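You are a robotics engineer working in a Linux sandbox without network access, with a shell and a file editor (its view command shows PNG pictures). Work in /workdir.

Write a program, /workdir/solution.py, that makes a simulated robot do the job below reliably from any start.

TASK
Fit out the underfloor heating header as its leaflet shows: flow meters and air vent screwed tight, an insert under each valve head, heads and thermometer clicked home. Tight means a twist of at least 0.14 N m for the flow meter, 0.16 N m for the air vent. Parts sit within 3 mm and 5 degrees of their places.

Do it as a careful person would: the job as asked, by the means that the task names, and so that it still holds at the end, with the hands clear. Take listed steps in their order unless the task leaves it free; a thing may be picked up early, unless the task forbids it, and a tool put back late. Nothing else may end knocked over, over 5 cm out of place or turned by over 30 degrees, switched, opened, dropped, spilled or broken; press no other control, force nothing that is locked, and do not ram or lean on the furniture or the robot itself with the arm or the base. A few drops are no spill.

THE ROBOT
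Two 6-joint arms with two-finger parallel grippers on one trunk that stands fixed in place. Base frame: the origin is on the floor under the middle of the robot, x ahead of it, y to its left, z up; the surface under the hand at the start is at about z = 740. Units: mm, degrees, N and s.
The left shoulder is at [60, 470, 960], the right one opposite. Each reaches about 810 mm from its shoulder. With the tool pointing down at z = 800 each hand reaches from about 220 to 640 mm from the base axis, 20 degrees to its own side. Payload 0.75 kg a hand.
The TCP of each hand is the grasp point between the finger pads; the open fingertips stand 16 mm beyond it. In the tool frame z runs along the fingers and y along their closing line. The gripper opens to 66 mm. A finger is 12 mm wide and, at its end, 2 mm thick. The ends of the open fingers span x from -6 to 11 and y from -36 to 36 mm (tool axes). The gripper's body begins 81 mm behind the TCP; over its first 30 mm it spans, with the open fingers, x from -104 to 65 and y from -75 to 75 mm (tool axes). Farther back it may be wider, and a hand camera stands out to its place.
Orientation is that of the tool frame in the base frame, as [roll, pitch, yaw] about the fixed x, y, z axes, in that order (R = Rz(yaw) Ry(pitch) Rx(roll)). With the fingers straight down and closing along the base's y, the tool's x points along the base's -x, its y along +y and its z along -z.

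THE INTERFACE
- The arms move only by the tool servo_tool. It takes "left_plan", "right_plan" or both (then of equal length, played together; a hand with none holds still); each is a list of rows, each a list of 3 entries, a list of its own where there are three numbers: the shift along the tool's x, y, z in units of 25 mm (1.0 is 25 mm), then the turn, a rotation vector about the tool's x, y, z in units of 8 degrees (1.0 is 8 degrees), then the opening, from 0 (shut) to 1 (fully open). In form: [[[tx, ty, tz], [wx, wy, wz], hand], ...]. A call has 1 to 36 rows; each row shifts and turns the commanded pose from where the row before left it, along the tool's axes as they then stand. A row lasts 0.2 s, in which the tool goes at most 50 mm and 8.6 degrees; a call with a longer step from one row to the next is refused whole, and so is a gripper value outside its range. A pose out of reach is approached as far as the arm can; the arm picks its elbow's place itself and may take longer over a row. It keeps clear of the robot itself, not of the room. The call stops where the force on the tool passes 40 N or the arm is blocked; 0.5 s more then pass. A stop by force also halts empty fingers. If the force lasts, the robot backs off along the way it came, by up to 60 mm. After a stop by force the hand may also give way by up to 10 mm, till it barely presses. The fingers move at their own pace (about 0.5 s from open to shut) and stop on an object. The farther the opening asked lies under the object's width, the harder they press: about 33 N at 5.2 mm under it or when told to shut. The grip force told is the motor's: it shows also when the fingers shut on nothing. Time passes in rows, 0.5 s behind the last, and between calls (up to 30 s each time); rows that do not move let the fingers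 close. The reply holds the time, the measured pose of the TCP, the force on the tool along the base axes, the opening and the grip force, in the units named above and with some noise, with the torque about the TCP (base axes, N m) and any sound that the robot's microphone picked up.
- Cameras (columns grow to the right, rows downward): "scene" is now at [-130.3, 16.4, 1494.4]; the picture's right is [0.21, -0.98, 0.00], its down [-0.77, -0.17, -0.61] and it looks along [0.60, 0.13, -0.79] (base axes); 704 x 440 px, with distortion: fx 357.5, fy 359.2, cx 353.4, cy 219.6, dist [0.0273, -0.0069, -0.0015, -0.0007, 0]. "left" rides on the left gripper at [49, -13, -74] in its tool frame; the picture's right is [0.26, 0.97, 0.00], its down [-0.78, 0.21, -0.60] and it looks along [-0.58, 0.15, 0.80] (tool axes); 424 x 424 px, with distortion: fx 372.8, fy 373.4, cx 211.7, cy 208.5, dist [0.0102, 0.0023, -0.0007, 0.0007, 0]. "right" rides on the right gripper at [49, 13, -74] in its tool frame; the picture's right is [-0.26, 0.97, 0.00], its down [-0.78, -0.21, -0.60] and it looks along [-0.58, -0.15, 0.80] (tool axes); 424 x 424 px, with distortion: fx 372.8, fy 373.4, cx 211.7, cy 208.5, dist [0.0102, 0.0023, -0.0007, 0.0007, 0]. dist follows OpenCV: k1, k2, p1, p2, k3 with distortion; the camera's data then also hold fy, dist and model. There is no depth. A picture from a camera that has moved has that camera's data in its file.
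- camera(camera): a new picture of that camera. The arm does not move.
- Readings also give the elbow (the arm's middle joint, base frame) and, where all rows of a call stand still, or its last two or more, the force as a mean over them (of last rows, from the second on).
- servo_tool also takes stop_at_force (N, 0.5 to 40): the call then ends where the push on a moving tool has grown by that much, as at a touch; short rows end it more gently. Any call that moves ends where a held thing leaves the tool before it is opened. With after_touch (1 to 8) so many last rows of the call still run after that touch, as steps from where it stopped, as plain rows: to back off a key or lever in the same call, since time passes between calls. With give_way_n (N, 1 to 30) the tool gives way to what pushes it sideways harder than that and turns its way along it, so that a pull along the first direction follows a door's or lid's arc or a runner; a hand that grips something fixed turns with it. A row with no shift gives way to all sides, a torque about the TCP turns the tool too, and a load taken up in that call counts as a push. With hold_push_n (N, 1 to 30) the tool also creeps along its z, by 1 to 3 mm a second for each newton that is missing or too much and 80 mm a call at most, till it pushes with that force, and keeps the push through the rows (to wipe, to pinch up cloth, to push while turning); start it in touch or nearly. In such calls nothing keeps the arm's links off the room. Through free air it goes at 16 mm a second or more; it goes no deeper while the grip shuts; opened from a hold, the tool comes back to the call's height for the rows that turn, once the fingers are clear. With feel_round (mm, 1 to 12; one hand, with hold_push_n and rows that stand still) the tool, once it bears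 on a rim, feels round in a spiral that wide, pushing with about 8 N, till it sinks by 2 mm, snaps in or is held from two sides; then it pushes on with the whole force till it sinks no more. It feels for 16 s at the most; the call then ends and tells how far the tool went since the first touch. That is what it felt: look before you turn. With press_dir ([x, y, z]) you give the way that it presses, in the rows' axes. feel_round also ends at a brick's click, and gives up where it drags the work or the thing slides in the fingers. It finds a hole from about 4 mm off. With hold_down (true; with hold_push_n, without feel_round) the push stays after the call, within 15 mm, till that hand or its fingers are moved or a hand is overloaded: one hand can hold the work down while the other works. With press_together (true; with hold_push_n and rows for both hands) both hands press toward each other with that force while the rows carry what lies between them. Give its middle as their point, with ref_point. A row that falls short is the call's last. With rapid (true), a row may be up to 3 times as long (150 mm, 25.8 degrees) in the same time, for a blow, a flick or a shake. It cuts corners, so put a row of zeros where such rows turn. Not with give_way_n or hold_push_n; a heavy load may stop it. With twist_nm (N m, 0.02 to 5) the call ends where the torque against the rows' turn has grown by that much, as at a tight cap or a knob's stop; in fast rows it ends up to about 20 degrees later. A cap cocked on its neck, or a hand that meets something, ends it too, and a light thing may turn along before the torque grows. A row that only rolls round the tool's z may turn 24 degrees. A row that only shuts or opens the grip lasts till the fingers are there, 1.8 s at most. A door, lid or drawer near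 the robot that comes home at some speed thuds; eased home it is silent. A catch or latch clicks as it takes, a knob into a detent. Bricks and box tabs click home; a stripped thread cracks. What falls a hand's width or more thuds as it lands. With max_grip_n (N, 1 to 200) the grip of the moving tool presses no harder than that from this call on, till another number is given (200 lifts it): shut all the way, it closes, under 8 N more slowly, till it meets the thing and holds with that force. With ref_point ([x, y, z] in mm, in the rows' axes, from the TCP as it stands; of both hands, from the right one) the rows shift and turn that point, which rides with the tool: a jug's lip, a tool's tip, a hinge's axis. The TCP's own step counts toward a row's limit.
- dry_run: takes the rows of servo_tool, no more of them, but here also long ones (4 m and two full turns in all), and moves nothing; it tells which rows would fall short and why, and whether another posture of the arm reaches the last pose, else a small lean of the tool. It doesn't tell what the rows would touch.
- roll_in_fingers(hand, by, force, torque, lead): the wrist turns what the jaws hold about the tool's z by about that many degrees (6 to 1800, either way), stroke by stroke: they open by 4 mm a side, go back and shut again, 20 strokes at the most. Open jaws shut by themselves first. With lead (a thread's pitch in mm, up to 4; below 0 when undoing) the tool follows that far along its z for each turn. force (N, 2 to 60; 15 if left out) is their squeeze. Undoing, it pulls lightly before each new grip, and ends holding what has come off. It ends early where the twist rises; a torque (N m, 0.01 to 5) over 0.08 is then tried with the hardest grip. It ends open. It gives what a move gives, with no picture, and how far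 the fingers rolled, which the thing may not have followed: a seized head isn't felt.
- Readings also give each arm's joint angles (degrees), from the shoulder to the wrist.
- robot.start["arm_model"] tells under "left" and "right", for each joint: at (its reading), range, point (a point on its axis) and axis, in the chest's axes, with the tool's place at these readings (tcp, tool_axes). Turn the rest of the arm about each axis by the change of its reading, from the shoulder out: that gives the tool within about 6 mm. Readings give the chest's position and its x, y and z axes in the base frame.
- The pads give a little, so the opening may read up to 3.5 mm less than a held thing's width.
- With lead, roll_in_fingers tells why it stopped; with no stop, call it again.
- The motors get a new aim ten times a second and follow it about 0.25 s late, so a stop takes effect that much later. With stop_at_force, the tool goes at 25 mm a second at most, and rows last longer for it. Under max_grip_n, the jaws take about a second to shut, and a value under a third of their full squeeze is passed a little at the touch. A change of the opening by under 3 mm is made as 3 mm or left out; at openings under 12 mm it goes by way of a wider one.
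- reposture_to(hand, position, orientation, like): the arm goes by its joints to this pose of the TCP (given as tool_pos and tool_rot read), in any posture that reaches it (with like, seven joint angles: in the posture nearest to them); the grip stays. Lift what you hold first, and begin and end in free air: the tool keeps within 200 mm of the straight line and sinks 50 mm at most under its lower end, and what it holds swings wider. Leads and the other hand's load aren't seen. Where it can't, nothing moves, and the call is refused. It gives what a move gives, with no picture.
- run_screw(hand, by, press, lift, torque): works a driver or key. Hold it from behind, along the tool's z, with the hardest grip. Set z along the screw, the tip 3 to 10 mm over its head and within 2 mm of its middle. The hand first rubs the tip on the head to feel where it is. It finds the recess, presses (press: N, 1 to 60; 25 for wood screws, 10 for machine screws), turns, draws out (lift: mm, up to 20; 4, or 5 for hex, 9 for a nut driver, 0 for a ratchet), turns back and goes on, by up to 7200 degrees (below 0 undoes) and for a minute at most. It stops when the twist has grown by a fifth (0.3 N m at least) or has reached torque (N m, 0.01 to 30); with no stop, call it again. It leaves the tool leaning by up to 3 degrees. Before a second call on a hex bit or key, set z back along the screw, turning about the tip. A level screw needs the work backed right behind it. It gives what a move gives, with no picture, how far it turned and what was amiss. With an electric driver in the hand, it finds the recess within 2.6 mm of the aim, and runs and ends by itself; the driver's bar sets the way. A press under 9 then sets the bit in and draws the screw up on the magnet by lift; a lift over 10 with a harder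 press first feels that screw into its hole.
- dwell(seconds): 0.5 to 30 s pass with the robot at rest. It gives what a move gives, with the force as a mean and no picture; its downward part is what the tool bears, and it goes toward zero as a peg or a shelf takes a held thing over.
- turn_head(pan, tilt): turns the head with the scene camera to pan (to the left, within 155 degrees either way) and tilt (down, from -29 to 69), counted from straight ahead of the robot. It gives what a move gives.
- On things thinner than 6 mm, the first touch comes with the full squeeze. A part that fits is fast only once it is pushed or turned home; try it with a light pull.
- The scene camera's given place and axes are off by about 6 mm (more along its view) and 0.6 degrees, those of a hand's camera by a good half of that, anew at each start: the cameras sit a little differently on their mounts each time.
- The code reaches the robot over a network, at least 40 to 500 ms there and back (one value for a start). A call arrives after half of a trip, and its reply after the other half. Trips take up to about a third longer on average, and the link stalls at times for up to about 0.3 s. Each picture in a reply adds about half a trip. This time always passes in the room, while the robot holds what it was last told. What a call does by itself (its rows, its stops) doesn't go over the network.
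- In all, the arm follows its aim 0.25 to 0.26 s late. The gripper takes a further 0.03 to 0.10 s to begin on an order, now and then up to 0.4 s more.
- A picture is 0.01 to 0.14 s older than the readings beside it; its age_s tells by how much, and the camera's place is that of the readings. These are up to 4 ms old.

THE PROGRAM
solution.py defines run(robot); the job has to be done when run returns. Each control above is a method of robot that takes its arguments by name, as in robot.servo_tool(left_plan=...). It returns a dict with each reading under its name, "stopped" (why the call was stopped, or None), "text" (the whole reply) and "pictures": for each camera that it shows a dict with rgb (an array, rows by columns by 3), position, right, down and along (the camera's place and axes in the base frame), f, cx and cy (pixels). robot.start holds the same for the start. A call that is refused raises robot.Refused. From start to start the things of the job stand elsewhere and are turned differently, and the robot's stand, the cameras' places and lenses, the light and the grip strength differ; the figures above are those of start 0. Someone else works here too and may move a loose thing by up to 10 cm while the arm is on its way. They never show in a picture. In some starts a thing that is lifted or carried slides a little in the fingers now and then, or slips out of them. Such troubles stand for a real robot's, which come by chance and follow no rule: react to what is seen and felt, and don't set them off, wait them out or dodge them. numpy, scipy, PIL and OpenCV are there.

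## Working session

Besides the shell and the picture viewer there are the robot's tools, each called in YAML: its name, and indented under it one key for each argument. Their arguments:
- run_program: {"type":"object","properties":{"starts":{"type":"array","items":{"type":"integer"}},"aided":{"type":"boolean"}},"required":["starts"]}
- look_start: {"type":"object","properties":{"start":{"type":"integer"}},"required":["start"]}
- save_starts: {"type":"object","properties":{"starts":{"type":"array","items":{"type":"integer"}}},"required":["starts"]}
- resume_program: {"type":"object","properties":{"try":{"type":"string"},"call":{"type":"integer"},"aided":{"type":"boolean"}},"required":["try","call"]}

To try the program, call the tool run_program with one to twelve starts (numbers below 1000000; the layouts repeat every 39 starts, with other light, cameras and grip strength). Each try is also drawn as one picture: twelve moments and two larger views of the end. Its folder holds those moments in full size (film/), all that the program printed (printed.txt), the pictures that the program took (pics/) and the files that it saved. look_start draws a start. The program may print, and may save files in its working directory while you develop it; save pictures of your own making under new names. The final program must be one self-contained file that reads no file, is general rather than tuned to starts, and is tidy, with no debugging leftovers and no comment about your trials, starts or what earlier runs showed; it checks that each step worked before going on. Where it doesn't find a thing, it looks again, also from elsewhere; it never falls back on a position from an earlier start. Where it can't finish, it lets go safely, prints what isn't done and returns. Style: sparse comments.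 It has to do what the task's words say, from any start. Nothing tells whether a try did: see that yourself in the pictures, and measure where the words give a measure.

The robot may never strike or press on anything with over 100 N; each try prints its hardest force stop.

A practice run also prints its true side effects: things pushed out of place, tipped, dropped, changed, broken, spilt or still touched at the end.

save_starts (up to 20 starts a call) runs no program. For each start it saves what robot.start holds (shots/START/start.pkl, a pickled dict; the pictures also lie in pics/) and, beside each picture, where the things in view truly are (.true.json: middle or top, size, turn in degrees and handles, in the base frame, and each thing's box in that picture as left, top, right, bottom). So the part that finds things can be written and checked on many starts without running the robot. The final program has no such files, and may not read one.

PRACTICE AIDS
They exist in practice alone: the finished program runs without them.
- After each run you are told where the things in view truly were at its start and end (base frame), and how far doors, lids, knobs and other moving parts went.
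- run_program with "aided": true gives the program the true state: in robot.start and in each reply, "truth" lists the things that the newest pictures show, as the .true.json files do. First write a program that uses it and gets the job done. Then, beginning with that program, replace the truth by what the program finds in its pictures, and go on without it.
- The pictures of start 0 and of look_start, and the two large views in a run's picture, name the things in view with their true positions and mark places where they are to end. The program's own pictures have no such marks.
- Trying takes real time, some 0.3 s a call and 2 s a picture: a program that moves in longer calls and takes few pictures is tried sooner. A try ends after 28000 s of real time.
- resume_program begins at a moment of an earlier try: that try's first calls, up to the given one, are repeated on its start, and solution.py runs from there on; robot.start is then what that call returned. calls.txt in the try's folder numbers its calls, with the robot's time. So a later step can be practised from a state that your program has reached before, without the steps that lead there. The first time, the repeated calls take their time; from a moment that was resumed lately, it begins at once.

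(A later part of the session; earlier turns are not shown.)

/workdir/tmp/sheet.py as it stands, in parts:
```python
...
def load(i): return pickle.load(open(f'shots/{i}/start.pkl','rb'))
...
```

View /workdir/tmp/sheet0.png

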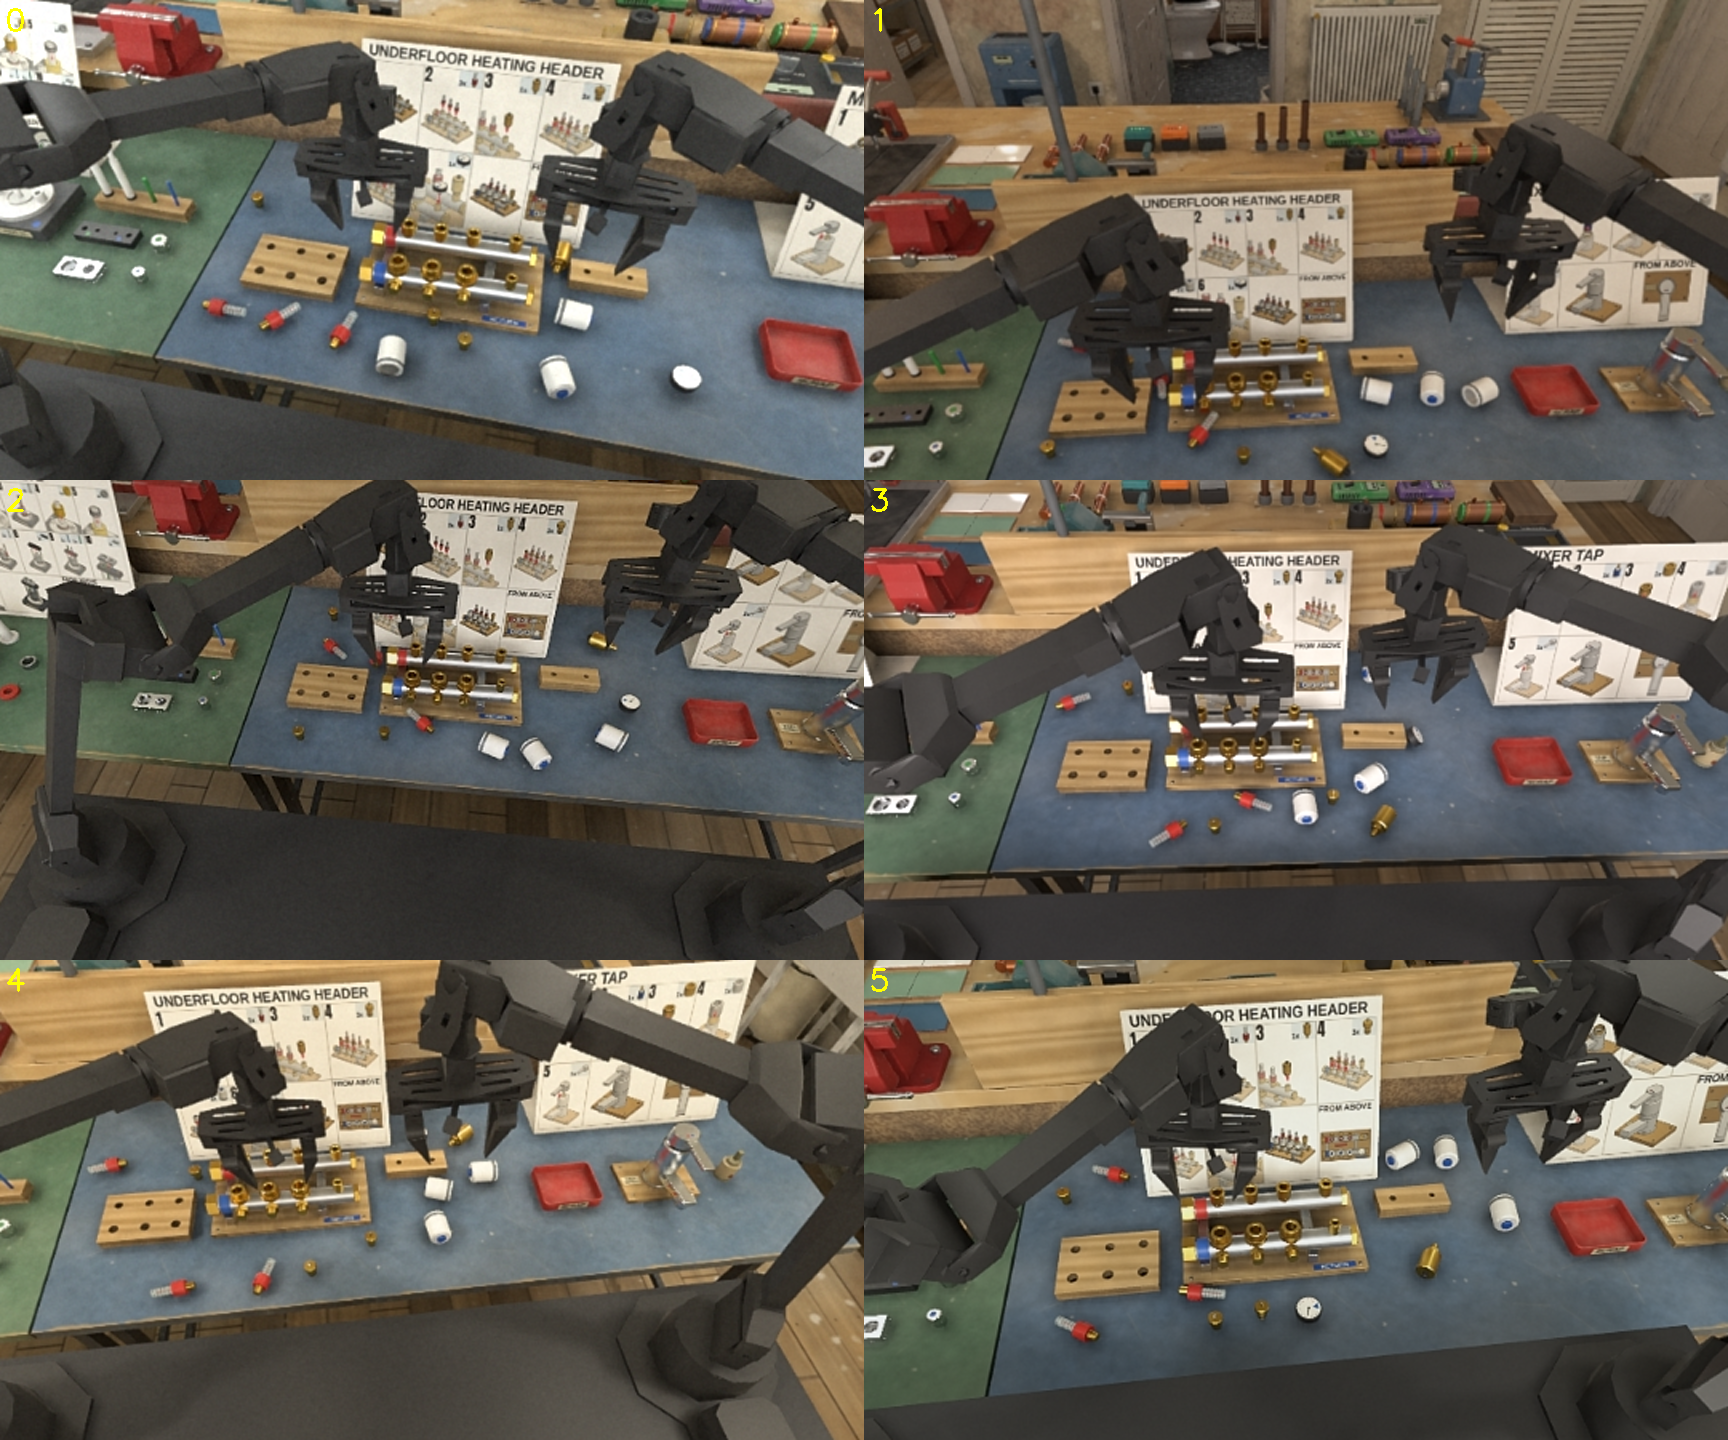

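View /workdir/tmp/sheet6.png

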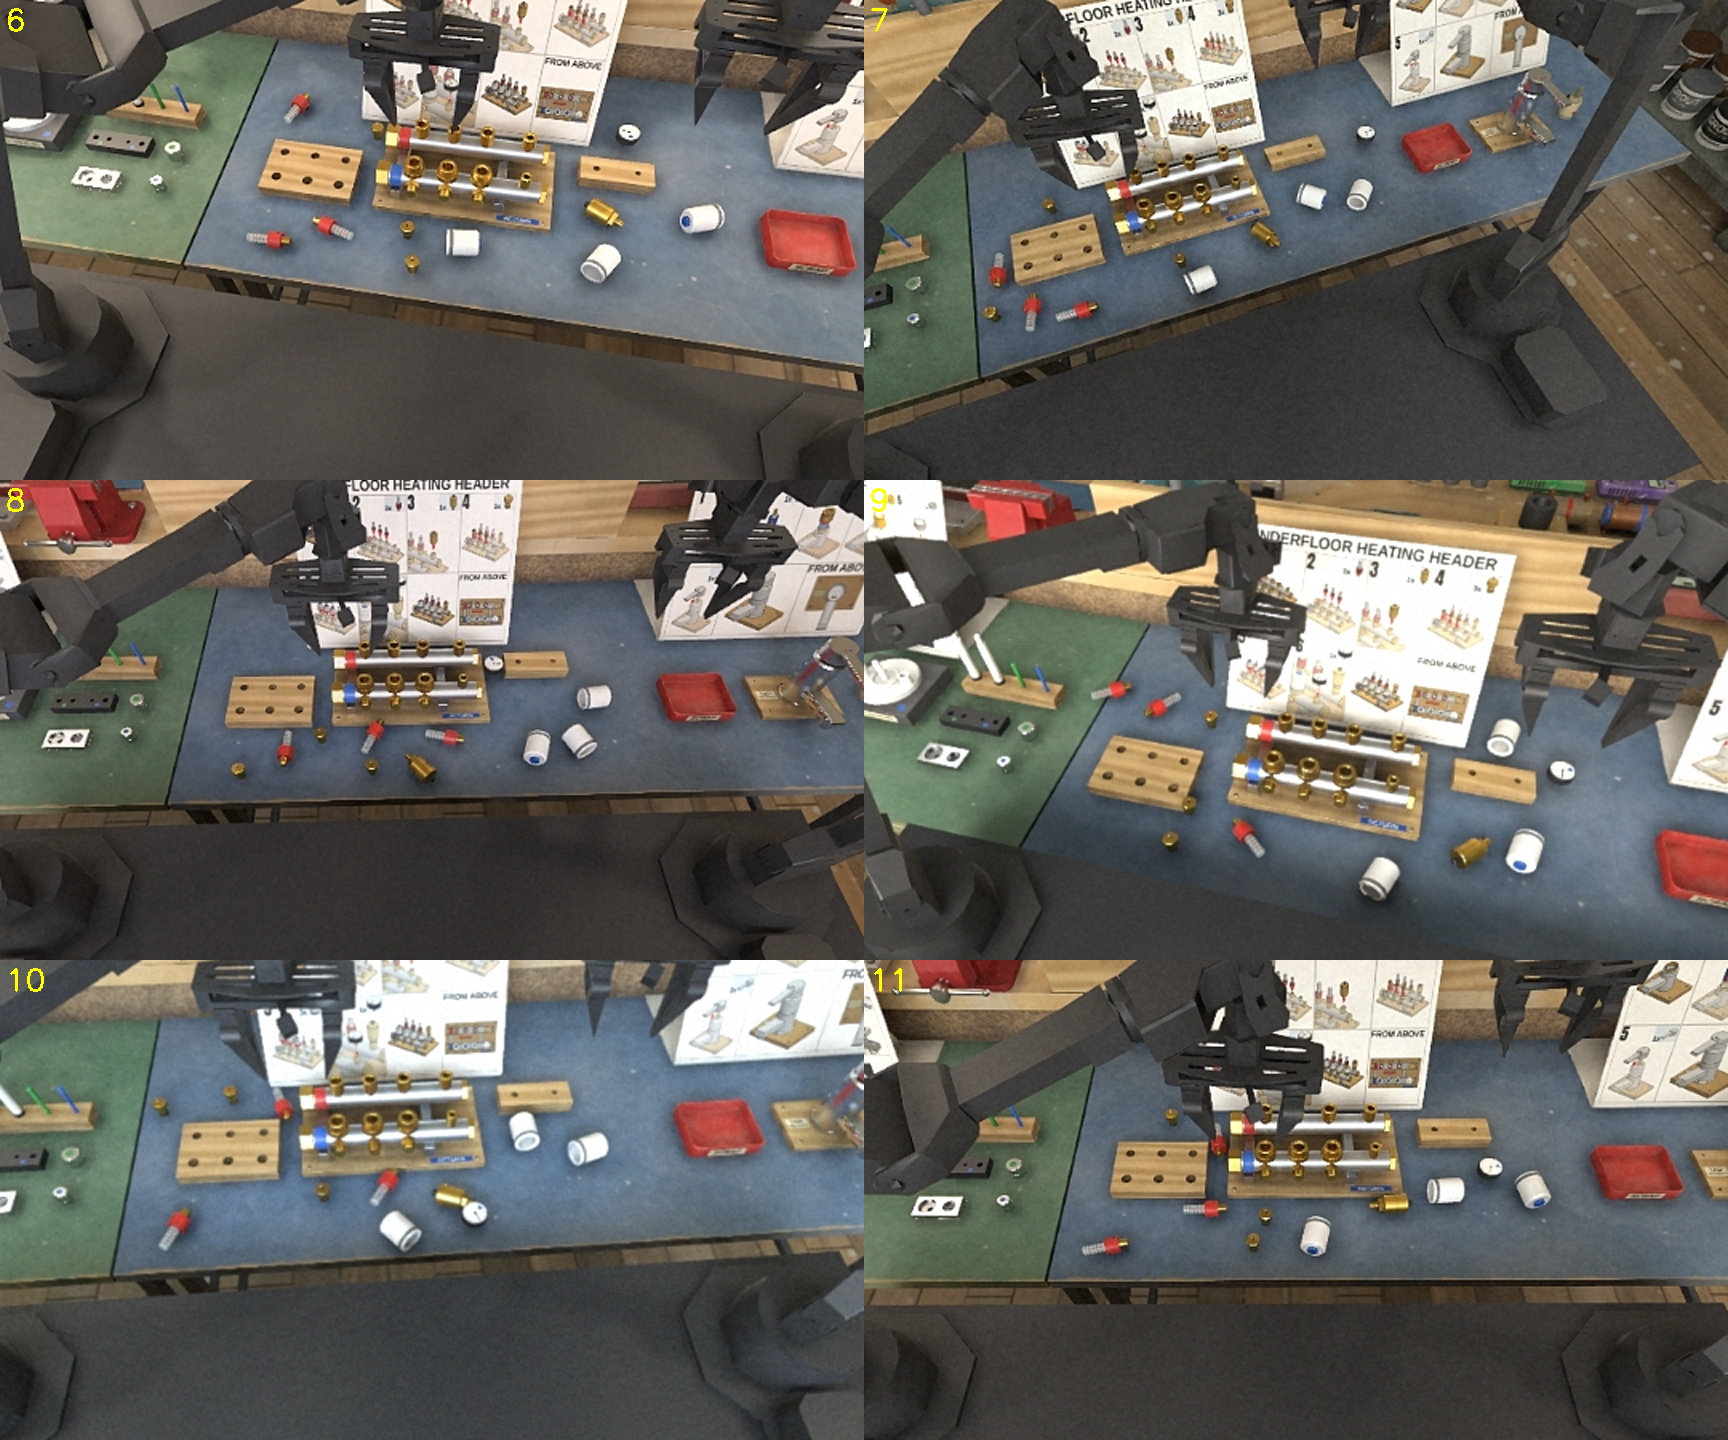

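```bash
cd /workdir; python3 -c "
import json
for i in range(40):
    d=json.load(open(f'shots/{i}/pics/000_scene.true.json'))['things']
    print('---',i)
    for t in sorted(d,key=lambda t:t['name']): print('  ',t['name'][:14].ljust(14),[int(x) for x in t['centre']],int(t['yaw']),t['tilt'],[int(x) for x in t['foot_top_z']], '' if 'box' in t else 'nobox', {k:v for k,v in t.items() if k not in('name','centre','yaw','tilt','foot_top_z','box','size')} or '')
" | head -230
```

```text
--- 0
   air vent       [583, -107, 756] -100 90 [733, 778]  
   drilled block  [477, 338, 750] -90 0 [740, 759]  
   drilled block  [557, -186, 751] -90 0 [740, 761]  
   flow meter     [363, 222, 753] -13 90 [740, 766]  
   flow meter     [368, 329, 753] -38 90 [740, 766]  
   flow meter     [364, 422, 753] -91 90 [740, 766]  
   leaflet        [721, 70, 873] -90 0 [740, 1005]  
   thermometer    [373, -292, 755] 123 0 [740, 770]  
   valve head     [462, -134, 760] 82 89 [740, 780]  
   valve head     [329, 136, 760] -174 89 [740, 780]  
   valve head     [338, -113, 760] 18 89 [740, 780]  
   valve insert   [618, 460, 758] -131 0 [740, 776]  
   valve insert   [414, 86, 758] 119 0 [740, 776]  
   valve insert   [377, 31, 758] -17 0 [740, 776]  
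--- 1
   air vent       [386, -150, 756] 45 90 [740, 772]  
   drilled block  [607, -285, 751] -90 0 [740, 761]  
   drilled block  [527, 238, 750] -90 0 [740, 759]  
   flow meter     [577, 140, 753] -171 90 [740, 766]  
   flow meter     [460, 59, 757] -153 79 [734, 780]  
   flow meter     [689, 319, 753] 73 90 [740, 766]  
   thermometer    [404, -226, 755] 94 0 [740, 770]  
   valve head     [511, -444, 760] 113 89 [740, 780]  
   valve head     [521, -357, 760] -18 89 [740, 780]  
   valve head     [523, -256, 760] 69 89 [740, 780]  
   valve insert   [626, 207, 758] -136 0 [740, 776] nobox 
   valve insert   [405, -8, 758] 76 0 [740, 776]  
   valve insert   [438, 310, 758] 66 0 [740, 776]  
--- 2
   air vent       [724, -369, 756] -119 90 [740, 772]  
   drilled block  [527, 238, 750] -90 0 [740, 759]  
   drilled block  [607, -285, 751] -90 0 [740, 761]  
   flow meter     [642, 246, 753] -131 90 [740, 766]  
   flow meter     [634, 146, 753] 2 90 [740, 766]  
   flow meter     [453, 31, 756] -119 83 [738, 773]  
   thermometer    [536, -401, 755] 164 0 [740, 770]  
   valve head     [401, -122, 760] 68 89 [740, 780]  
   valve head     [448, -353, 760] -116 89 [740, 780]  
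   valve head     [389, -204, 760] 30 89 [740, 780]  
   valve insert   [394, 274, 758] -95 0 [740, 776]  
   valve insert   [755, 269, 758] -171 0 [740, 776]  
   valve insert   [413, 101, 758] 152 0 [740, 776]  
--- 3
   air vent       [332, -219, 756] 143 90 [740, 772]  
   drilled block  [538, -237, 751] -92 0 [740, 761]  
   drilled block  [477, 288, 750] -90 0 [740, 759]  
   flow meter     [383, 8, 753] -115 90 [740, 766]  
   flow meter     [652, 385, 753] -63 90 [740, 766]  
   flow meter     [321, 156, 753] 126 90 [740, 766]  
   red tray       [462, -530, 752] -90 0 [740, 765]  
   thermometer    [528, -312, 753] 103 46 [725, 780]  
   valve head     [720, -269, 760] -76 89 [740, 780]  
   valve head     [361, -85, 760] 2 89 [740, 780]  
   valve head     [424, -211, 760] -55 89 [740, 780]  
   valve insert   [685, 273, 758] -145 0 [740, 776]  
   valve insert   [331, 75, 758] -90 0 [740, 776]  
   valve insert   [386, -138, 758] -145 0 [740, 776]  
--- 4
   air vent       [621, -242, 756] 128 90 [740, 772]  
   drilled block  [557, -135, 751] -90 0 [740, 761]  
   drilled block  [477, 388, 750] -90 0 [740, 759]  
   flow meter     [312, 323, 753] 97 90 [740, 766]  
   flow meter     [320, 169, 753] -21 90 [740, 766]  
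   flow meter     [616, 486, 753] 102 90 [740, 766]  
   leaflet        [721, 120, 873] -90 0 [740, 1005]  
   thermometer    [630, -151, 755] 88 0 [740, 770] nobox 
   valve head     [383, -154, 760] 6 89 [740, 780]  
   valve head     [479, -169, 760] -108 89 [740, 780]  
   valve head     [514, -266, 760] -90 89 [740, 780]  
   valve insert   [577, 309, 758] -144 0 [740, 776]  
   valve insert   [376, -26, 758] 19 0 [740, 776]  
   valve insert   [324, 86, 758] -104 0 [740, 776]  
--- 5
   air vent       [372, -329, 756] 59 90 [733, 779]  
   drilled block  [427, 188, 750] -90 0 [740, 759]  
   drilled block  [507, -335, 751] -90 0 [740, 761]  
   flow meter     [632, 196, 753] 65 90 [740, 766]  
   flow meter     [354, 41, 753] -102 90 [740, 766]  
   flow meter     [310, 229, 753] 59 90 [740, 766]  
   leaflet        [671, -80, 873] -90 0 [740, 1005]  
   red tray       [412, -630, 752] -90 0 [740, 765]  
   thermometer    [297, -118, 755] 7 0 [740, 770]  
   valve head     [611, -341, 760] -62 89 [740, 780]  
   valve head     [451, -481, 760] -11 89 [740, 780]  
   valve head     [607, -426, 760] -11 89 [740, 780]  
   valve insert   [580, 273, 758] 108 0 [740, 776]  
   valve insert   [298, 23, 758] 145 0 [740, 776]  
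   valve insert   [310, -48, 758] -115 0 [740, 776]  
--- 6
   air vent       [464, -214, 756] -120 90 [740, 772]  
   drilled block  [477, 288, 750] -90 0 [740, 759]  
   drilled block  [557, -235, 751] -90 0 [740, 761]  
   flow meter     [620, 354, 753] 163 90 [740, 766]  
   flow meter     [364, 223, 753] -107 90 [740, 766]  
   flow meter     [325, 320, 753] 92 90 [740, 766]  
   leaflet        [721, 20, 873] -90 0 [740, 1005]  
   thermometer    [642, -253, 755] -80 0 [740, 770]  
   valve head     [476, -367, 760] -69 89 [740, 780]  
   valve head     [366, -211, 760] 147 89 [740, 780]  
   valve head     [366, 7, 760] -172 90 [736, 784]  
   valve insert   [585, 192, 758] 45 0 [740, 776]  
   valve insert   [315, 82, 758] 52 0 [740, 776]  
   valve insert   [378, 100, 758] -71 0 [740, 776]  
--- 7
   air vent       [366, -201, 756] -151 90 [740, 772]  
   drilled block  [557, -335, 751] -90 0 [740, 761]  
   drilled block  [477, 188, 750] -90 0 [740, 759]  
   flow meter     [325, 173, 753] 91 90 [740, 766]  
   flow meter     [462, 299, 753] -8 90 [740, 766]  
   flow meter     [351, 249, 753] 168 90 [740, 766]  
   leaflet        [721, -80, 873] -90 0 [740, 1005]  
   red tray       [462, -630, 752] -90 0 [740, 765]  
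   thermometer    [542, -498, 755] 8 0 [740, 770]  
   valve head     [310, -55, 760] 96 89 [740, 780]  
   valve head     [395, -417, 760] 138 89 [740, 780]  
   valve head     [422, -322, 760] 47 89 [740, 780]  
   valve insert   [368, 314, 758] -56 0 [740, 776]  
   valve insert   [366, -28, 758] 145 0 [740, 776]  
   valve insert   [582, 187, 758] -104 0 [740, 776]  
--- 8
   air vent       [316, -42, 756] 40 90 [740, 772]  
   drilled block  [477, 238, 750] -90 0 [740, 759]  
   drilled block  [557, -285, 751] -90 0 [740, 761]  
   flow meter     [389, 44, 752] -122 98 [730, 775]  
   flow meter     [366, 201, 753] -2 90 [740, 766]  
   flow meter     [384, -90, 753] 76 90 [740, 766]  
   leaflet        [721, -30, 873] -90 0 [740, 1005]  
   red tray       [462, -580, 752] -90 0 [740, 765]  
   thermometer    [546, -198, 755] 101 0 [740, 770]  
   valve head     [463, -385, 760] 97 89 [740, 780]  
   valve head     [347, -254, 760] -19 89 [740, 780]  
   valve head     [364, -333, 760] -154 89 [740, 780]  
   valve insert   [319, 44, 758] 120 0 [740, 776]  
   valve insert   [389, 138, 758] 104 0 [740, 776]  
   valve insert   [316, 277, 758] -33 0 [740, 776]  
--- 9
   air vent       [363, -155, 756] -45 90 [740, 772]  
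   drilled block  [395, 361, 750] -89 0 [740, 759]  
   drilled block  [507, -185, 751] -90 0 [740, 761]  
   flow meter     [542, 388, 753] -36 90 [740, 766]  
   flow meter     [311, 169, 753] -132 90 [740, 766]  
   flow meter     [553, 491, 753] 127 90 [740, 766]  
   leaflet        [671, 70, 873] -90 0 [740, 1005]  
   thermometer    [537, -286, 755] 18 0 [740, 770]  
   valve head     [376, -228, 760] -16 89 [740, 780]  
   valve head     [600, -200, 760] 165 89 [740, 780]  
   valve head     [286, -31, 760] 159 89 [740, 780]  
   valve insert   [274, 277, 758] -24 0 [740, 776]  
   valve insert   [342, 271, 759] -31 6 [739, 778]  
   valve insert   [525, 292, 758] -8 0 [740, 776]  
--- 10
   air vent       [354, -120, 756] 159 90 [738, 774]  
   drilled block  [557, -285, 751] -90 0 [740, 761]  
   drilled block  [477, 238, 750] -90 0 [740, 759]  
   flow meter     [329, 310, 753] 156 90 [740, 766]  
   flow meter     [571, 155, 753] 19 90 [740, 766]  
   flow meter     [385, -12, 753] 148 90 [740, 766]  
   leaflet        [721, -30, 873] -90 0 [740, 1005]  
   red tray       [462, -580, 752] -90 0 [740, 765]  
   thermometer    [315, -147, 755] 44 0 [740, 770]  
   valve head     [299, -30, 760] -139 89 [740, 780]  
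   valve head     [478, -252, 760] -177 89 [740, 780]  
   valve head     [432, -353, 760] 108 89 [740, 780]  
   valve insert   [596, 243, 758] 46 0 [740, 776]  
   valve insert   [575, 361, 758] -108 0 [740, 776]  
   valve insert   [378, 85, 758] -16 0 [740, 776]  
--- 11
   air vent       [397, -203, 756] 95 90 [740, 772]  
   drilled block  [557, -335, 751] -90 0 [740, 761]  
   drilled block  [477, 188, 750] -90 0 [740, 759]  
   flow meter     [541, 90, 753] 7 90 [740, 766]  
   flow meter     [391, 106, 753] 92 90 [740, 766]  
   flow meter     [318, 261, 753] 103 90 [740, 766]  
   thermometer    [464, -379, 755] 4 0 [740, 770]  
   valve head     [418, -444, 760] 9 89 [740, 780]  
   valve head     [329, -75, 760] -13 89 [740, 780]  
   valve head     [421, -301, 760] 93 89 [740, 780]  
   valve insert   [371, 5, 758] -173 0 [740, 776]  
   valve insert   [321, 24, 758] 43 0 [740, 776]  
   valve insert   [593, 178, 758] -174 0 [740, 776]  
--- 12
   air vent       [491, -411, 756] -134 90 [740, 772]  
   drilled block  [477, 238, 750] -90 0 [740, 759]  
   drilled block  [557, -285, 751] -90 0 [740, 761]  
   flow meter     [343, 157, 753] 140 90 [740, 766]  
   flow meter     [422, 360, 753] -161 90 [740, 766]  
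   flow meter     [344, 92, 753] 165 90 [740, 766]  
   leaflet        [721, -30, 873] -90 0 [740, 1005]  
   red tray       [462, -580, 752] -90 0 [740, 765]  
   thermometer    [321, -388, 755] 112 0 [740, 770]  
   valve head     [702, -289, 760] -158 89 [740, 780]  
   valve head     [410, -283, 760] 145 89 [740, 780]  
   valve head     [485, -297, 760] -91 89 [740, 780]  
   valve insert   [464, 145, 758] -25 0 [740, 776]  
   valve insert   [352, -37, 758] 52 0 [740, 776]  
   valve insert   [593, 235, 758] -5 0 [740, 776]  
--- 13
   air vent       [357, -54, 756] 17 90 [740, 772]  
   drilled block  [477, 288, 750] -90 0 [740, 759]  
   drilled block  [557, -235, 751] -90 0 [740, 761]  
   flow meter     [381, 383, 753] -132 90 [740, 766]  
   flow meter     [567, 266, 753] -103 90 [740, 766]  
   flow meter     [593, 354, 753] 20 90 [740, 766]  
   leaflet        [721, 20, 873] -90 0 [740, 1005]  
   thermometer    [638, -312, 755] 131 0 [740, 770]  
   valve head     [352, -176, 760] -134 89 [740, 780]  
   valve head     [375, -351, 760] 114 89 [740, 780]  
   valve head     [342, 69, 760] 42 89 [740, 780]  
   valve insert   [384, 280, 758] 147 0 [740, 776]  
   valve insert   [489, 184, 758] -13 0 [740, 776]  
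   valve insert   [343, 162, 758] 68 0 [740, 776]  
--- 14
   air vent       [353, -244, 756] 72 90 [740, 772]  
   drilled block  [557, -235, 751] -90 0 [740, 761]  
   drilled block  [477, 288, 750] -90 0 [740, 759]  
   flow meter     [318, 187, 753] -54 90 [740, 766]  
   flow meter     [407, 110, 756] 147 80 [734, 779]  
   flow meter     [339, 315, 753] 122 90 [740, 766]  
   red tray       [462, -530, 752] -90 0 [740, 765]  
   thermometer    [436, -177, 755] -161 0 [740, 770]  
   valve head     [642, -250, 760] -74 89 [740, 780]  
   valve head     [327, -105, 760] 135 89 [740, 780]  
   valve head     [666, -336, 760] 27 89 [740, 780]  
   valve insert   [389, 222, 758] -155 0 [740, 776]  
   valve insert   [588, 262, 758] 180 0 [740, 776]  
   valve insert   [321, 34, 758] 52 0 [740, 776]  
--- 15
   air vent       [563, -379, 756] -45 90 [740, 772]  
   drilled block  [577, 238, 750] -90 0 [740, 759]  Traceback (most recent call last):
  File "<string>", line 6, in <module>
    for t in sorted(d,key=lambda t:t['name']): print('  ',t['name'][:14].ljust(14),[int(x) for x in t['centre']],int(t['yaw']),t['tilt'],[int(x) for x in t['foot_top_z']], '' if 'box' in t else 'nobox', {k:v for k,v in t.items() if k not in('name','centre','yaw','tilt','foot_top_z','box','size')} or '')
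                                               ~~~~~^^^^^^^^^^^^^^^^^^^^^^^^^^^^^^^^^^^^^^^^^^^^^^^^^^^^^^^^^^^^^^^^^^^^^^^^^^^^^^^^^^^^^^^^^^^^^^^^^^^^^^^^^^^^^^^^^^^^^^^^^^^^^^^^^^^^^^^^^^^^^^^^^^^^^^^^^^^^^^^^^^^^^^^^^^^^^^^^^^^^^^^^^^^^^^^^^^^^^^^^^^^^^^^^^^^^^^^^^^^^^^^^^^^^^^^^^^^^^^^^^^^^^^^^^^^^
BrokenPipeError: [Errno 32] Broken pipe
```

look_start:
  start: 9

```text
t: 0.0
left_tool_pos: [374.6, 185.8, 1008.3]
left_tool_rot: [179.5, -0.6, -179.9]
left_ft_force: [0.2, 0.1, 0.3]
left_wrist_torque: [0.04, -0.01, -0.03]
left_grip_width: 66.0
left_gripper_force: 0.1
left_joint angles: [42.1, 13.5, 0.0, 82.2, 0.1, 85.1, 42.1]
left_elbow: [154.8, 384.2, 1238.0]
right_tool_pos: [315.4, -161.0, 1074.6]
right_tool_rot: [-179.3, -0.4, 180.0]
right_ft_force: [0.4, 0.1, -0.5]
right_wrist_torque: [0.0, -0.03, 0.03]
right_grip_width: 66.0
right_gripper_force: 0.2
right_joint angles: [50.5, 8.8, 0.0, 76.0, -0.1, 96.0, 50.3]
right_elbow: [126.8, -389.1, 1247.3]
chest position: [-0.1, 0.0, 959.8]
chest axes: [[1.0, -0.0002, 0.0], [0.0002, 1.0, 0.0], [0.0, 0.0, 1.0]]
head pan, tilt: [14.2, 52.7]
pictures: runs/003_start9/pics/000_scene.png, runs/003_start9/pics/000_right.png, runs/003_start9/pics/000_left.png
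```

```bash
cd /workdir; python3 -c "
import json,collections,numpy as np
D=collections.defaultdict(list)
for i in range(39):
    d=json.load(open(f'shots/{i}/pics/000_scene.true.json'))['things']
    b=[t for t in d if t['name']=='drilled block']
    b.sort(key=lambda t:-t['size'][0])
    print(i,[(t['centre'][:2],t['yaw']) for t in b],[(t['name'],t['centre'],t['yaw'],t['tilt']) for t in d if t['tilt'] not in (0,89,90) or (t['name'] in('flow meter','air vent','valve head') and t['tilt']<80) or (t['name'] in('thermometer','valve insert') and t['tilt']>0)], len([t for t in d if t['name'] not in ('leaflet','red tray','drilled block')]))
    for t in d: D[t['name']].append(t['centre'])
for k,v in D.items():
    v=np.array(v); print(k,len(v),v.min(0),v.max(0))
"
```

```text
0 [([477.0, 338.0], -90.0), ([557.0, -186.0], -90.0)] [] 11
1 [([527.0, 238.0], -90.0), ([607.0, -285.0], -90.0)] [('flow meter', [460.0, 59.0, 757.0], -153.0, 79)] 11
2 [([527.0, 238.0], -90.0), ([607.0, -285.0], -90.0)] [('flow meter', [453.0, 31.0, 756.0], -119.0, 83)] 11
3 [([477.0, 288.0], -90.0), ([538.0, -237.0], -92.0)] [('thermometer', [528.0, -312.0, 753.0], 103.0, 46)] 11
4 [([477.0, 388.0], -90.0), ([557.0, -135.0], -90.0)] [] 11
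5 [([427.0, 188.0], -90.0), ([507.0, -335.0], -90.0)] [] 11
6 [([477.0, 288.0], -90.0), ([557.0, -235.0], -90.0)] [] 11
7 [([477.0, 188.0], -90.0), ([557.0, -335.0], -90.0)] [] 11
8 [([477.0, 238.0], -90.0), ([557.0, -285.0], -90.0)] [('flow meter', [389.0, 44.0, 752.0], -122.0, 98)] 11
9 [([395.0, 361.0], -89.0), ([507.0, -185.0], -90.0)] [('valve insert', [342.0, 271.0, 759.0], -31.0, 6)] 11
10 [([477.0, 238.0], -90.0), ([557.0, -285.0], -90.0)] [] 11
11 [([477.0, 188.0], -90.0), ([557.0, -335.0], -90.0)] [] 11
12 [([477.0, 238.0], -90.0), ([557.0, -285.0], -90.0)] [] 11
13 [([477.0, 288.0], -90.0), ([557.0, -235.0], -90.0)] [] 11
14 [([477.0, 288.0], -90.0), ([557.0, -235.0], -90.0)] [('flow meter', [407.0, 110.0, 756.0], 147.0, 80)] 11
15 [([577.0, 238.0], -90.0), ([657.0, -285.0], -90.0)] [] 11
16 [([477.0, 288.0], -90.0), ([557.0, -235.0], -90.0)] [] 11
17 [([477.0, 288.0], -90.0), ([557.0, -235.0], -90.0)] [] 11
18 [([477.0, 288.0], -90.0), ([557.0, -235.0], -90.0)] [] 11
19 [([527.0, 238.0], -90.0), ([607.0, -285.0], -90.0)] [] 11
20 [([527.0, 288.0], -90.0), ([607.0, -235.0], -90.0)] [] 11
21 [([477.0, 338.0], -90.0), ([557.0, -185.0], -90.0)] [] 11
22 [] [] 16
23 [([427.0, 338.0], -90.0), ([507.0, -185.0], -90.0)] [] 11
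24 [([577.0, 188.0], -90.0), ([657.0, -335.0], -90.0)] [] 11
25 [([527.0, 238.0], -90.0)] [('flow meter', [599.0, 133.0, 756.0], 109.0, 81)] 11
26 [([477.0, 288.0], -90.0), ([557.0, -235.0], -90.0)] [] 13
27 [([477.0, 188.0], -90.0), ([557.0, -335.0], -90.0)] [('air vent', [398.0, -10.0, 756.0], -129.0, 91)] 11
28 [([427.0, 188.0], -90.0), ([507.0, -335.0], -90.0)] [] 11
29 [([577.0, 238.0], -90.0)] [] 11
30 [([527.0, 288.0], -90.0), ([607.0, -235.0], -90.0)] [] 11
31 [([477.0, 238.0], -90.0), ([557.0, -285.0], -90.0)] [('flow meter', [404.0, 105.0, 756.0], -138.0, 80)] 11
32 [([527.0, 338.0], -90.0), ([607.0, -185.0], -90.0)] [('flow meter', [477.0, 236.0, 753.0], 120.0, 99)] 11
33 [([607.0, -235.0], -90.0)] [] 11
34 [([477.0, 288.0], -90.0), ([557.0, -235.0], -90.0)] [('flow meter', [580.0, 205.0, 753.0], 136.0, 95)] 11
35 [([477.0, 288.0], -90.0), ([557.0, -235.0], -90.0)] [] 11
36 [([477.0, 288.0], -90.0), ([550.0, -264.0], -103.0)] [] 11
37 [([527.0, 238.0], -90.0), ([607.0, -285.0], -90.0)] [] 11
38 [([477.0, 238.0], -90.0), ([557.0, -285.0], -90.0)] [] 11
valve insert 117 [ 274. -138.  758.] [755. 460. 759.]
flow meter 117 [296. -90. 752.] [703. 491. 757.]
valve head 117 [ 286. -481.  760.] [720. 163. 760.]
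air vent 39 [ 316. -465.  756.] [745.  -2. 756.]
thermometer 39 [ 297. -498.  753.] [695.  -1. 755.]
drilled block 73 [ 395. -335.  750.] [657. 388. 751.]
leaflet 23 [671. -80. 873.] [771. 120. 873.]
red tray 14 [ 412. -630.  752.] [ 512. -480.  752.]
button bezel 1 [397. 551. 746.] [397. 551. 746.]
bridge leg 2 [567. 538. 808.] [567. 584. 808.]
valve base 1 [512. 720. 780.] [512. 720. 780.]
black bridge 1 [482. 545. 748.] [482. 545. 748.]
small flush button 1 [402. 540. 752.] [402. 540. 752.]
large flush button 1 [477. 540. 752.] [477. 540. 752.]
```

View /workdir/runs/003_start9/pics/000_scene.png

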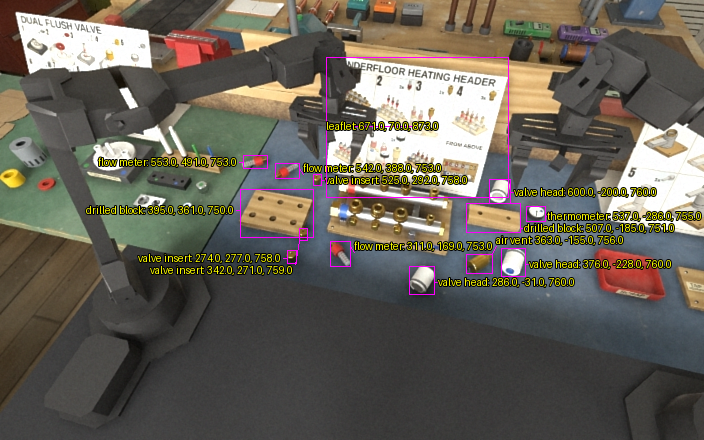

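```bash
cd /workdir; python3 -c "
import json
for i in (22,26,25,29,33):
    d=json.load(open(f'shots/{i}/pics/000_scene.true.json'))['things']
    print(i)
    for t in d: print('   ',t)
"
```

```text
22
    {'name': 'valve insert', 'centre': [563.0, 228.0, 758.0], 'size': [22.0, 22.0, 36.0], 'yaw': 139.0, 'tilt': 0, 'foot_top_z': [740.0, 776.0], 'box': [286, 228, 292, 237]}
    {'name': 'valve insert', 'centre': [633.0, 174.0, 758.0], 'size': [22.0, 22.0, 36.0], 'yaw': 159.0, 'tilt': 0, 'foot_top_z': [740.0, 776.0], 'box': [304, 214, 311, 223]}
    {'name': 'valve insert', 'centre': [519.0, 84.0, 758.0], 'size': [22.0, 22.0, 36.0], 'yaw': 101.0, 'tilt': 0, 'foot_top_z': [740.0, 776.0], 'box': [326, 237, 333, 247]}
    {'name': 'flow meter', 'centre': [371.0, 81.0, 753.0], 'size': [26.0, 26.0, 72.0], 'yaw': 121.0, 'tilt': 90, 'foot_top_z': [740.0, 766.0], 'box': [317, 273, 339, 287]}
    {'name': 'valve head', 'centre': [364.0, -69.0, 760.0], 'size': [40.0, 40.0, 54.0], 'yaw': 179.0, 'tilt': 89, 'foot_top_z': [740.0, 780.0], 'box': [371, 271, 384, 292]}
    {'name': 'flow meter', 'centre': [324.0, 175.0, 753.0], 'size': [26.0, 26.0, 72.0], 'yaw': 134.0, 'tilt': 90, 'foot_top_z': [740.0, 766.0], 'box': [283, 285, 307, 304]}
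    {'name': 'valve head', 'centre': [463.0, -313.0, 760.0], 'size': [40.0, 40.0, 54.0], 'yaw': -161.0, 'tilt': 89, 'foot_top_z': [740.0, 780.0], 'box': [442, 245, 461, 264]}
    {'name': 'flow meter', 'centre': [408.0, 287.0, 753.0], 'size': [26.0, 26.0, 72.0], 'yaw': 26.0, 'tilt': 90, 'foot_top_z': [740.0, 766.0], 'box': [259, 260, 269, 280]}
    {'name': 'valve head', 'centre': [485.0, -435.0, 760.0], 'size': [40.0, 40.0, 54.0], 'yaw': -5.0, 'tilt': 89, 'foot_top_z': [740.0, 780.0], 'box': [478, 239, 495, 257]}
    {'name': 'air vent', 'centre': [363.0, -465.0, 756.0], 'size': [32.0, 32.0, 71.0], 'yaw': -97.0, 'tilt': 90, 'foot_top_z': [740.0, 772.0], 'box': [497, 275, 523, 287]}
    {'name': 'thermometer', 'centre': [345.0, -144.0, 755.0], 'size': [40.0, 40.0, 30.0], 'yaw': -133.0, 'tilt': 0, 'foot_top_z': [740.0, 770.0], 'box': [396, 279, 411, 292]}
    {'name': 'button bezel', 'centre': [397.0, 551.0, 746.0], 'size': [74.0, 38.0, 13.0], 'yaw': -90.0, 'tilt': 0, 'foot_top_z': [740.0, 753.0], 'box': [161, 269, 192, 282]}
    {'name': 'bridge leg', 'centre': [567.0, 584.0, 808.0], 'size': [18.0, 18.0, 120.0], 'yaw': -90.0, 'tilt': 0, 'foot_top_z': [748.0, 868.0], 'box': [172, 208, 189, 233]}
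    {'name': 'valve base', 'centre': [512.0, 720.0, 780.0], 'size': [150.0, 130.0, 80.0], 'yaw': -90.0, 'tilt': 0, 'foot_top_z': [740.0, 820.0], 'box': [103, 227, 173, 263]}
    {'name': 'black bridge', 'centre': [482.0, 545.0, 748.0], 'size': [112.0, 36.0, 16.0], 'yaw': -90.0, 'tilt': 0, 'foot_top_z': [740.0, 756.0], 'box': [170, 247, 210, 259]}
    {'name': 'bridge leg', 'centre': [567.0, 538.0, 808.0], 'size': [18.0, 18.0, 120.0], 'yaw': -90.0, 'tilt': 0, 'foot_top_z': [748.0, 868.0], 'box': [186, 208, 203, 232]}
26
    {'name': 'valve insert', 'centre': [658.0, 288.0, 758.0], 'size': [22.0, 22.0, 36.0], 'yaw': 156.0, 'tilt': 0, 'foot_top_z': [740.0, 776.0], 'box': [255, 139, 263, 150]}
    {'name': 'valve insert', 'centre': [310.0, 42.0, 758.0], 'size': [22.0, 22.0, 36.0], 'yaw': -107.0, 'tilt': 0, 'foot_top_z': [740.0, 776.0], 'box': [333, 241, 342, 253]}
    {'name': 'valve insert', 'centre': [324.0, 321.0, 758.0], 'size': [22.0, 22.0, 36.0], 'yaw': -150.0, 'tilt': 0, 'foot_top_z': [740.0, 776.0], 'box': [216, 233, 227, 245]}
    {'name': 'flow meter', 'centre': [395.0, 241.0, 753.0], 'size': [26.0, 26.0, 72.0], 'yaw': 106.0, 'tilt': 90, 'foot_top_z': [740.0, 766.0], 'box': [246, 211, 276, 223]}
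    {'name': 'valve head', 'centre': [475.0, -313.0, 760.0], 'size': [40.0, 40.0, 54.0], 'yaw': 123.0, 'tilt': 89, 'foot_top_z': [740.0, 780.0], 'box': [462, 186, 487, 208]}
    {'name': 'flow meter', 'centre': [572.0, 371.0, 753.0], 'size': [26.0, 26.0, 72.0], 'yaw': 142.0, 'tilt': 90, 'foot_top_z': [740.0, 766.0], 'box': [214, 156, 237, 174]}
    {'name': 'valve head', 'centre': [649.0, -294.0, 760.0], 'size': [40.0, 40.0, 54.0], 'yaw': -79.0, 'tilt': 89, 'foot_top_z': [740.0, 780.0], 'box': [448, 143, 470, 157]}
    {'name': 'flow meter', 'centre': [356.0, 160.0, 753.0], 'size': [26.0, 26.0, 72.0], 'yaw': -178.0, 'tilt': 90, 'foot_top_z': [740.0, 766.0], 'box': [285, 218, 296, 244]}
    {'name': 'valve head', 'centre': [336.0, -114.0, 760.0], 'size': [40.0, 40.0, 54.0], 'yaw': 111.0, 'tilt': 89, 'foot_top_z': [740.0, 780.0], 'box': [389, 228, 414, 250]}
    {'name': 'air vent', 'centre': [394.0, -361.0, 756.0], 'size': [32.0, 32.0, 71.0], 'yaw': -119.0, 'tilt': 90, 'foot_top_z': [740.0, 772.0], 'box': [485, 213, 514, 231]}
    {'name': 'thermometer', 'centre': [369.0, -1.0, 755.0], 'size': [40.0, 40.0, 30.0], 'yaw': 149.0, 'tilt': 0, 'foot_top_z': [740.0, 770.0], 'box': [348, 218, 365, 234]}
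    {'name': 'drilled block', 'centre': [477.0, 288.0, 750.0], 'size': [160.0, 110.0, 20.0], 'yaw': -90.0, 'tilt': 0, 'foot_top_z': [740.0, 759.0], 'box': [212, 174, 282, 212]}
    {'name': 'drilled block', 'centre': [557.0, -235.0, 751.0], 'size': [125.0, 50.0, 22.0], 'yaw': -90.0, 'tilt': 0, 'foot_top_z': [740.0, 761.0], 'box': [418, 165, 466, 184]}
    {'name': 'leaflet', 'centre': [721.0, 20.0, 873.0], 'size': [420.0, 193.0, 265.0], 'yaw': -90.0, 'tilt': 0, 'foot_top_z': [740.0, 1005.0], 'box': [271, 38, 435, 160]}
    {'name': 'small flush button', 'centre': [402.0, 540.0, 752.0], 'size': [20.0, 20.0, 24.0], 'yaw': -90.0, 'tilt': 0, 'foot_top_z': [740.0, 764.0], 'box': [136, 207, 148, 218]}
    {'name': 'large flush button', 'centre': [477.0, 540.0, 752.0], 'size': [27.0, 27.0, 24.0], 'yaw': -90.0, 'tilt': 0, 'foot_top_z': [740.0, 764.0], 'box': [146, 182, 161, 196]}
25
    {'name': 'valve insert', 'centre': [451.0, 360.0, 758.0], 'size': [22.0, 22.0, 36.0], 'yaw': 29.0, 'tilt': 0, 'foot_top_z': [740.0, 776.0], 'box': [274, 154, 282, 164]}
    {'name': 'valve insert', 'centre': [438.0, 104.0, 758.0], 'size': [22.0, 22.0, 36.0], 'yaw': -58.0, 'tilt': 0, 'foot_top_z': [740.0, 776.0], 'box': [348, 167, 355, 176]}
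    {'name': 'valve insert', 'centre': [358.0, 100.0, 758.0], 'size': [22.0, 22.0, 36.0], 'yaw': 39.0, 'tilt': 0, 'foot_top_z': [740.0, 776.0], 'box': [345, 186, 352, 196]}
    {'name': 'flow meter', 'centre': [599.0, 133.0, 756.0], 'size': [26.0, 26.0, 72.0], 'yaw': 109.0, 'tilt': 81, 'foot_top_z': [734.0, 779.0], 'box': [344, 129, 357, 141]}
    {'name': 'valve head', 'centre': [445.0, -58.0, 760.0], 'size': [40.0, 40.0, 54.0], 'yaw': -99.0, 'tilt': 89, 'foot_top_z': [740.0, 780.0], 'box': [392, 168, 410, 183]}
    {'name': 'flow meter', 'centre': [366.0, 185.0, 753.0], 'size': [26.0, 26.0, 72.0], 'yaw': -132.0, 'tilt': 90, 'foot_top_z': [740.0, 766.0], 'box': [316, 177, 332, 194]}
    {'name': 'valve head', 'centre': [512.0, -296.0, 760.0], 'size': [40.0, 40.0, 54.0], 'yaw': 126.0, 'tilt': 89, 'foot_top_z': [740.0, 780.0], 'box': [462, 160, 482, 176]}
    {'name': 'flow meter', 'centre': [359.0, -2.0, 753.0], 'size': [26.0, 26.0, 72.0], 'yaw': -105.0, 'tilt': 90, 'foot_top_z': [740.0, 766.0], 'box': [369, 189, 392, 201]}
    {'name': 'valve head', 'centre': [694.0, -403.0, 760.0], 'size': [40.0, 40.0, 54.0], 'yaw': 67.0, 'tilt': 89, 'foot_top_z': [740.0, 780.0], 'box': [490, 124, 507, 140]}
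    {'name': 'air vent', 'centre': [383.0, -146.0, 756.0], 'size': [32.0, 32.0, 71.0], 'yaw': -162.0, 'tilt': 90, 'foot_top_z': [740.0, 772.0], 'box': [419, 184, 432, 204]}
    {'name': 'thermometer', 'centre': [401.0, -323.0, 755.0], 'size': [40.0, 40.0, 30.0], 'yaw': -2.0, 'tilt': 0, 'foot_top_z': [740.0, 770.0], 'box': [476, 190, 491, 203]}
    {'name': 'drilled block', 'centre': [527.0, 238.0, 750.0], 'size': [160.0, 110.0, 20.0], 'yaw': -90.0, 'tilt': 0, 'foot_top_z': [740.0, 759.0], 'box': [292, 132, 343, 164]}
29
    {'name': 'valve insert', 'centre': [698.0, 213.0, 758.0], 'size': [22.0, 22.0, 36.0], 'yaw': 4.0, 'tilt': 0, 'foot_top_z': [740.0, 776.0], 'box': [283, 127, 290, 136]}
    {'name': 'valve insert', 'centre': [509.0, -7.0, 758.0], 'size': [22.0, 22.0, 36.0], 'yaw': -125.0, 'tilt': 0, 'foot_top_z': [740.0, 776.0], 'box': [343, 162, 349, 171]}
    {'name': 'valve insert', 'centre': [575.0, 363.0, 758.0], 'size': [22.0, 22.0, 36.0], 'yaw': -69.0, 'tilt': 0, 'foot_top_z': [740.0, 776.0], 'box': [238, 153, 246, 162]}
    {'name': 'flow meter', 'centre': [692.0, 285.0, 753.0], 'size': [26.0, 26.0, 72.0], 'yaw': -163.0, 'tilt': 90, 'foot_top_z': [740.0, 766.0], 'box': [263, 126, 271, 142]}
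    {'name': 'valve head', 'centre': [556.0, -210.0, 760.0], 'size': [40.0, 40.0, 54.0], 'yaw': 81.0, 'tilt': 89, 'foot_top_z': [740.0, 780.0], 'box': [394, 147, 408, 159]}
    {'name': 'flow meter', 'centre': [413.0, 4.0, 753.0], 'size': [26.0, 26.0, 72.0], 'yaw': -76.0, 'tilt': 90, 'foot_top_z': [740.0, 766.0], 'box': [334, 185, 355, 195]}
    {'name': 'valve head', 'centre': [433.0, -108.0, 760.0], 'size': [40.0, 40.0, 54.0], 'yaw': 172.0, 'tilt': 89, 'foot_top_z': [740.0, 780.0], 'box': [371, 173, 384, 192]}
    {'name': 'flow meter', 'centre': [504.0, 74.0, 753.0], 'size': [26.0, 26.0, 72.0], 'yaw': -103.0, 'tilt': 90, 'foot_top_z': [740.0, 766.0], 'box': [313, 165, 334, 173]}
    {'name': 'valve head', 'centre': [439.0, -195.0, 760.0], 'size': [40.0, 40.0, 54.0], 'yaw': -24.0, 'tilt': 89, 'foot_top_z': [740.0, 780.0], 'box': [395, 168, 410, 188]}
    {'name': 'air vent', 'centre': [578.0, -300.0, 756.0], 'size': [32.0, 32.0, 71.0], 'yaw': -97.0, 'tilt': 90, 'foot_top_z': [740.0, 772.0], 'box': [417, 143, 435, 153]}
    {'name': 'thermometer', 'centre': [511.0, -285.0, 755.0], 'size': [40.0, 40.0, 30.0], 'yaw': -178.0, 'tilt': 0, 'foot_top_z': [740.0, 770.0], 'box': [419, 156, 431, 166]}
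    {'name': 'drilled block', 'centre': [577.0, 238.0, 750.0], 'size': [160.0, 110.0, 20.0], 'yaw': -90.0, 'tilt': 0, 'foot_top_z': [740.0, 759.0], 'box': [253, 142, 301, 171]}
33
    {'name': 'valve insert', 'centre': [599.0, 425.0, 758.0], 'size': [22.0, 22.0, 36.0], 'yaw': -139.0, 'tilt': 0, 'foot_top_z': [740.0, 776.0], 'box': [170, 153, 180, 163]}
    {'name': 'valve insert', 'centre': [619.0, 194.0, 758.0], 'size': [22.0, 22.0, 36.0], 'yaw': -91.0, 'tilt': 0, 'foot_top_z': [740.0, 776.0], 'box': [247, 141, 254, 151]}
    {'name': 'valve insert', 'centre': [434.0, 286.0, 758.0], 'size': [22.0, 22.0, 36.0], 'yaw': -21.0, 'tilt': 0, 'foot_top_z': [740.0, 776.0], 'box': [213, 191, 223, 201]}
    {'name': 'flow meter', 'centre': [700.0, 327.0, 753.0], 'size': [26.0, 26.0, 72.0], 'yaw': 140.0, 'tilt': 90, 'foot_top_z': [740.0, 766.0], 'box': [205, 129, 219, 139]}
    {'name': 'valve head', 'centre': [368.0, -46.0, 760.0], 'size': [40.0, 40.0, 54.0], 'yaw': -26.0, 'tilt': 89, 'foot_top_z': [740.0, 780.0], 'box': [326, 188, 345, 209]}
    {'name': 'flow meter', 'centre': [408.0, 198.0, 753.0], 'size': [26.0, 26.0, 72.0], 'yaw': -127.0, 'tilt': 90, 'foot_top_z': [740.0, 766.0], 'box': [239, 193, 261, 208]}
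    {'name': 'valve head', 'centre': [495.0, -341.0, 760.0], 'size': [40.0, 40.0, 54.0], 'yaw': 61.0, 'tilt': 89, 'foot_top_z': [740.0, 780.0], 'box': [411, 147, 431, 163]}
    {'name': 'flow meter', 'centre': [376.0, 80.0, 753.0], 'size': [26.0, 26.0, 72.0], 'yaw': 118.0, 'tilt': 90, 'foot_top_z': [740.0, 766.0], 'box': [279, 196, 303, 212]}
    {'name': 'valve head', 'centre': [354.0, -180.0, 760.0], 'size': [40.0, 40.0, 54.0], 'yaw': -121.0, 'tilt': 89, 'foot_top_z': [740.0, 780.0], 'box': [372, 189, 392, 207]}
    {'name': 'air vent', 'centre': [439.0, -154.0, 756.0], 'size': [32.0, 32.0, 71.0], 'yaw': 109.0, 'tilt': 90, 'foot_top_z': [740.0, 772.0], 'box': [357, 169, 378, 183]}
    {'name': 'thermometer', 'centre': [535.0, -195.0, 755.0], 'size': [40.0, 40.0, 30.0], 'yaw': -20.0, 'tilt': 0, 'foot_top_z': [740.0, 770.0], 'box': [368, 144, 380, 156]}
    {'name': 'drilled block', 'centre': [607.0, -235.0, 751.0], 'size': [125.0, 50.0, 22.0], 'yaw': -90.0, 'tilt': 0, 'foot_top_z': [740.0, 761.0], 'box': [362, 127, 402, 146]}
```

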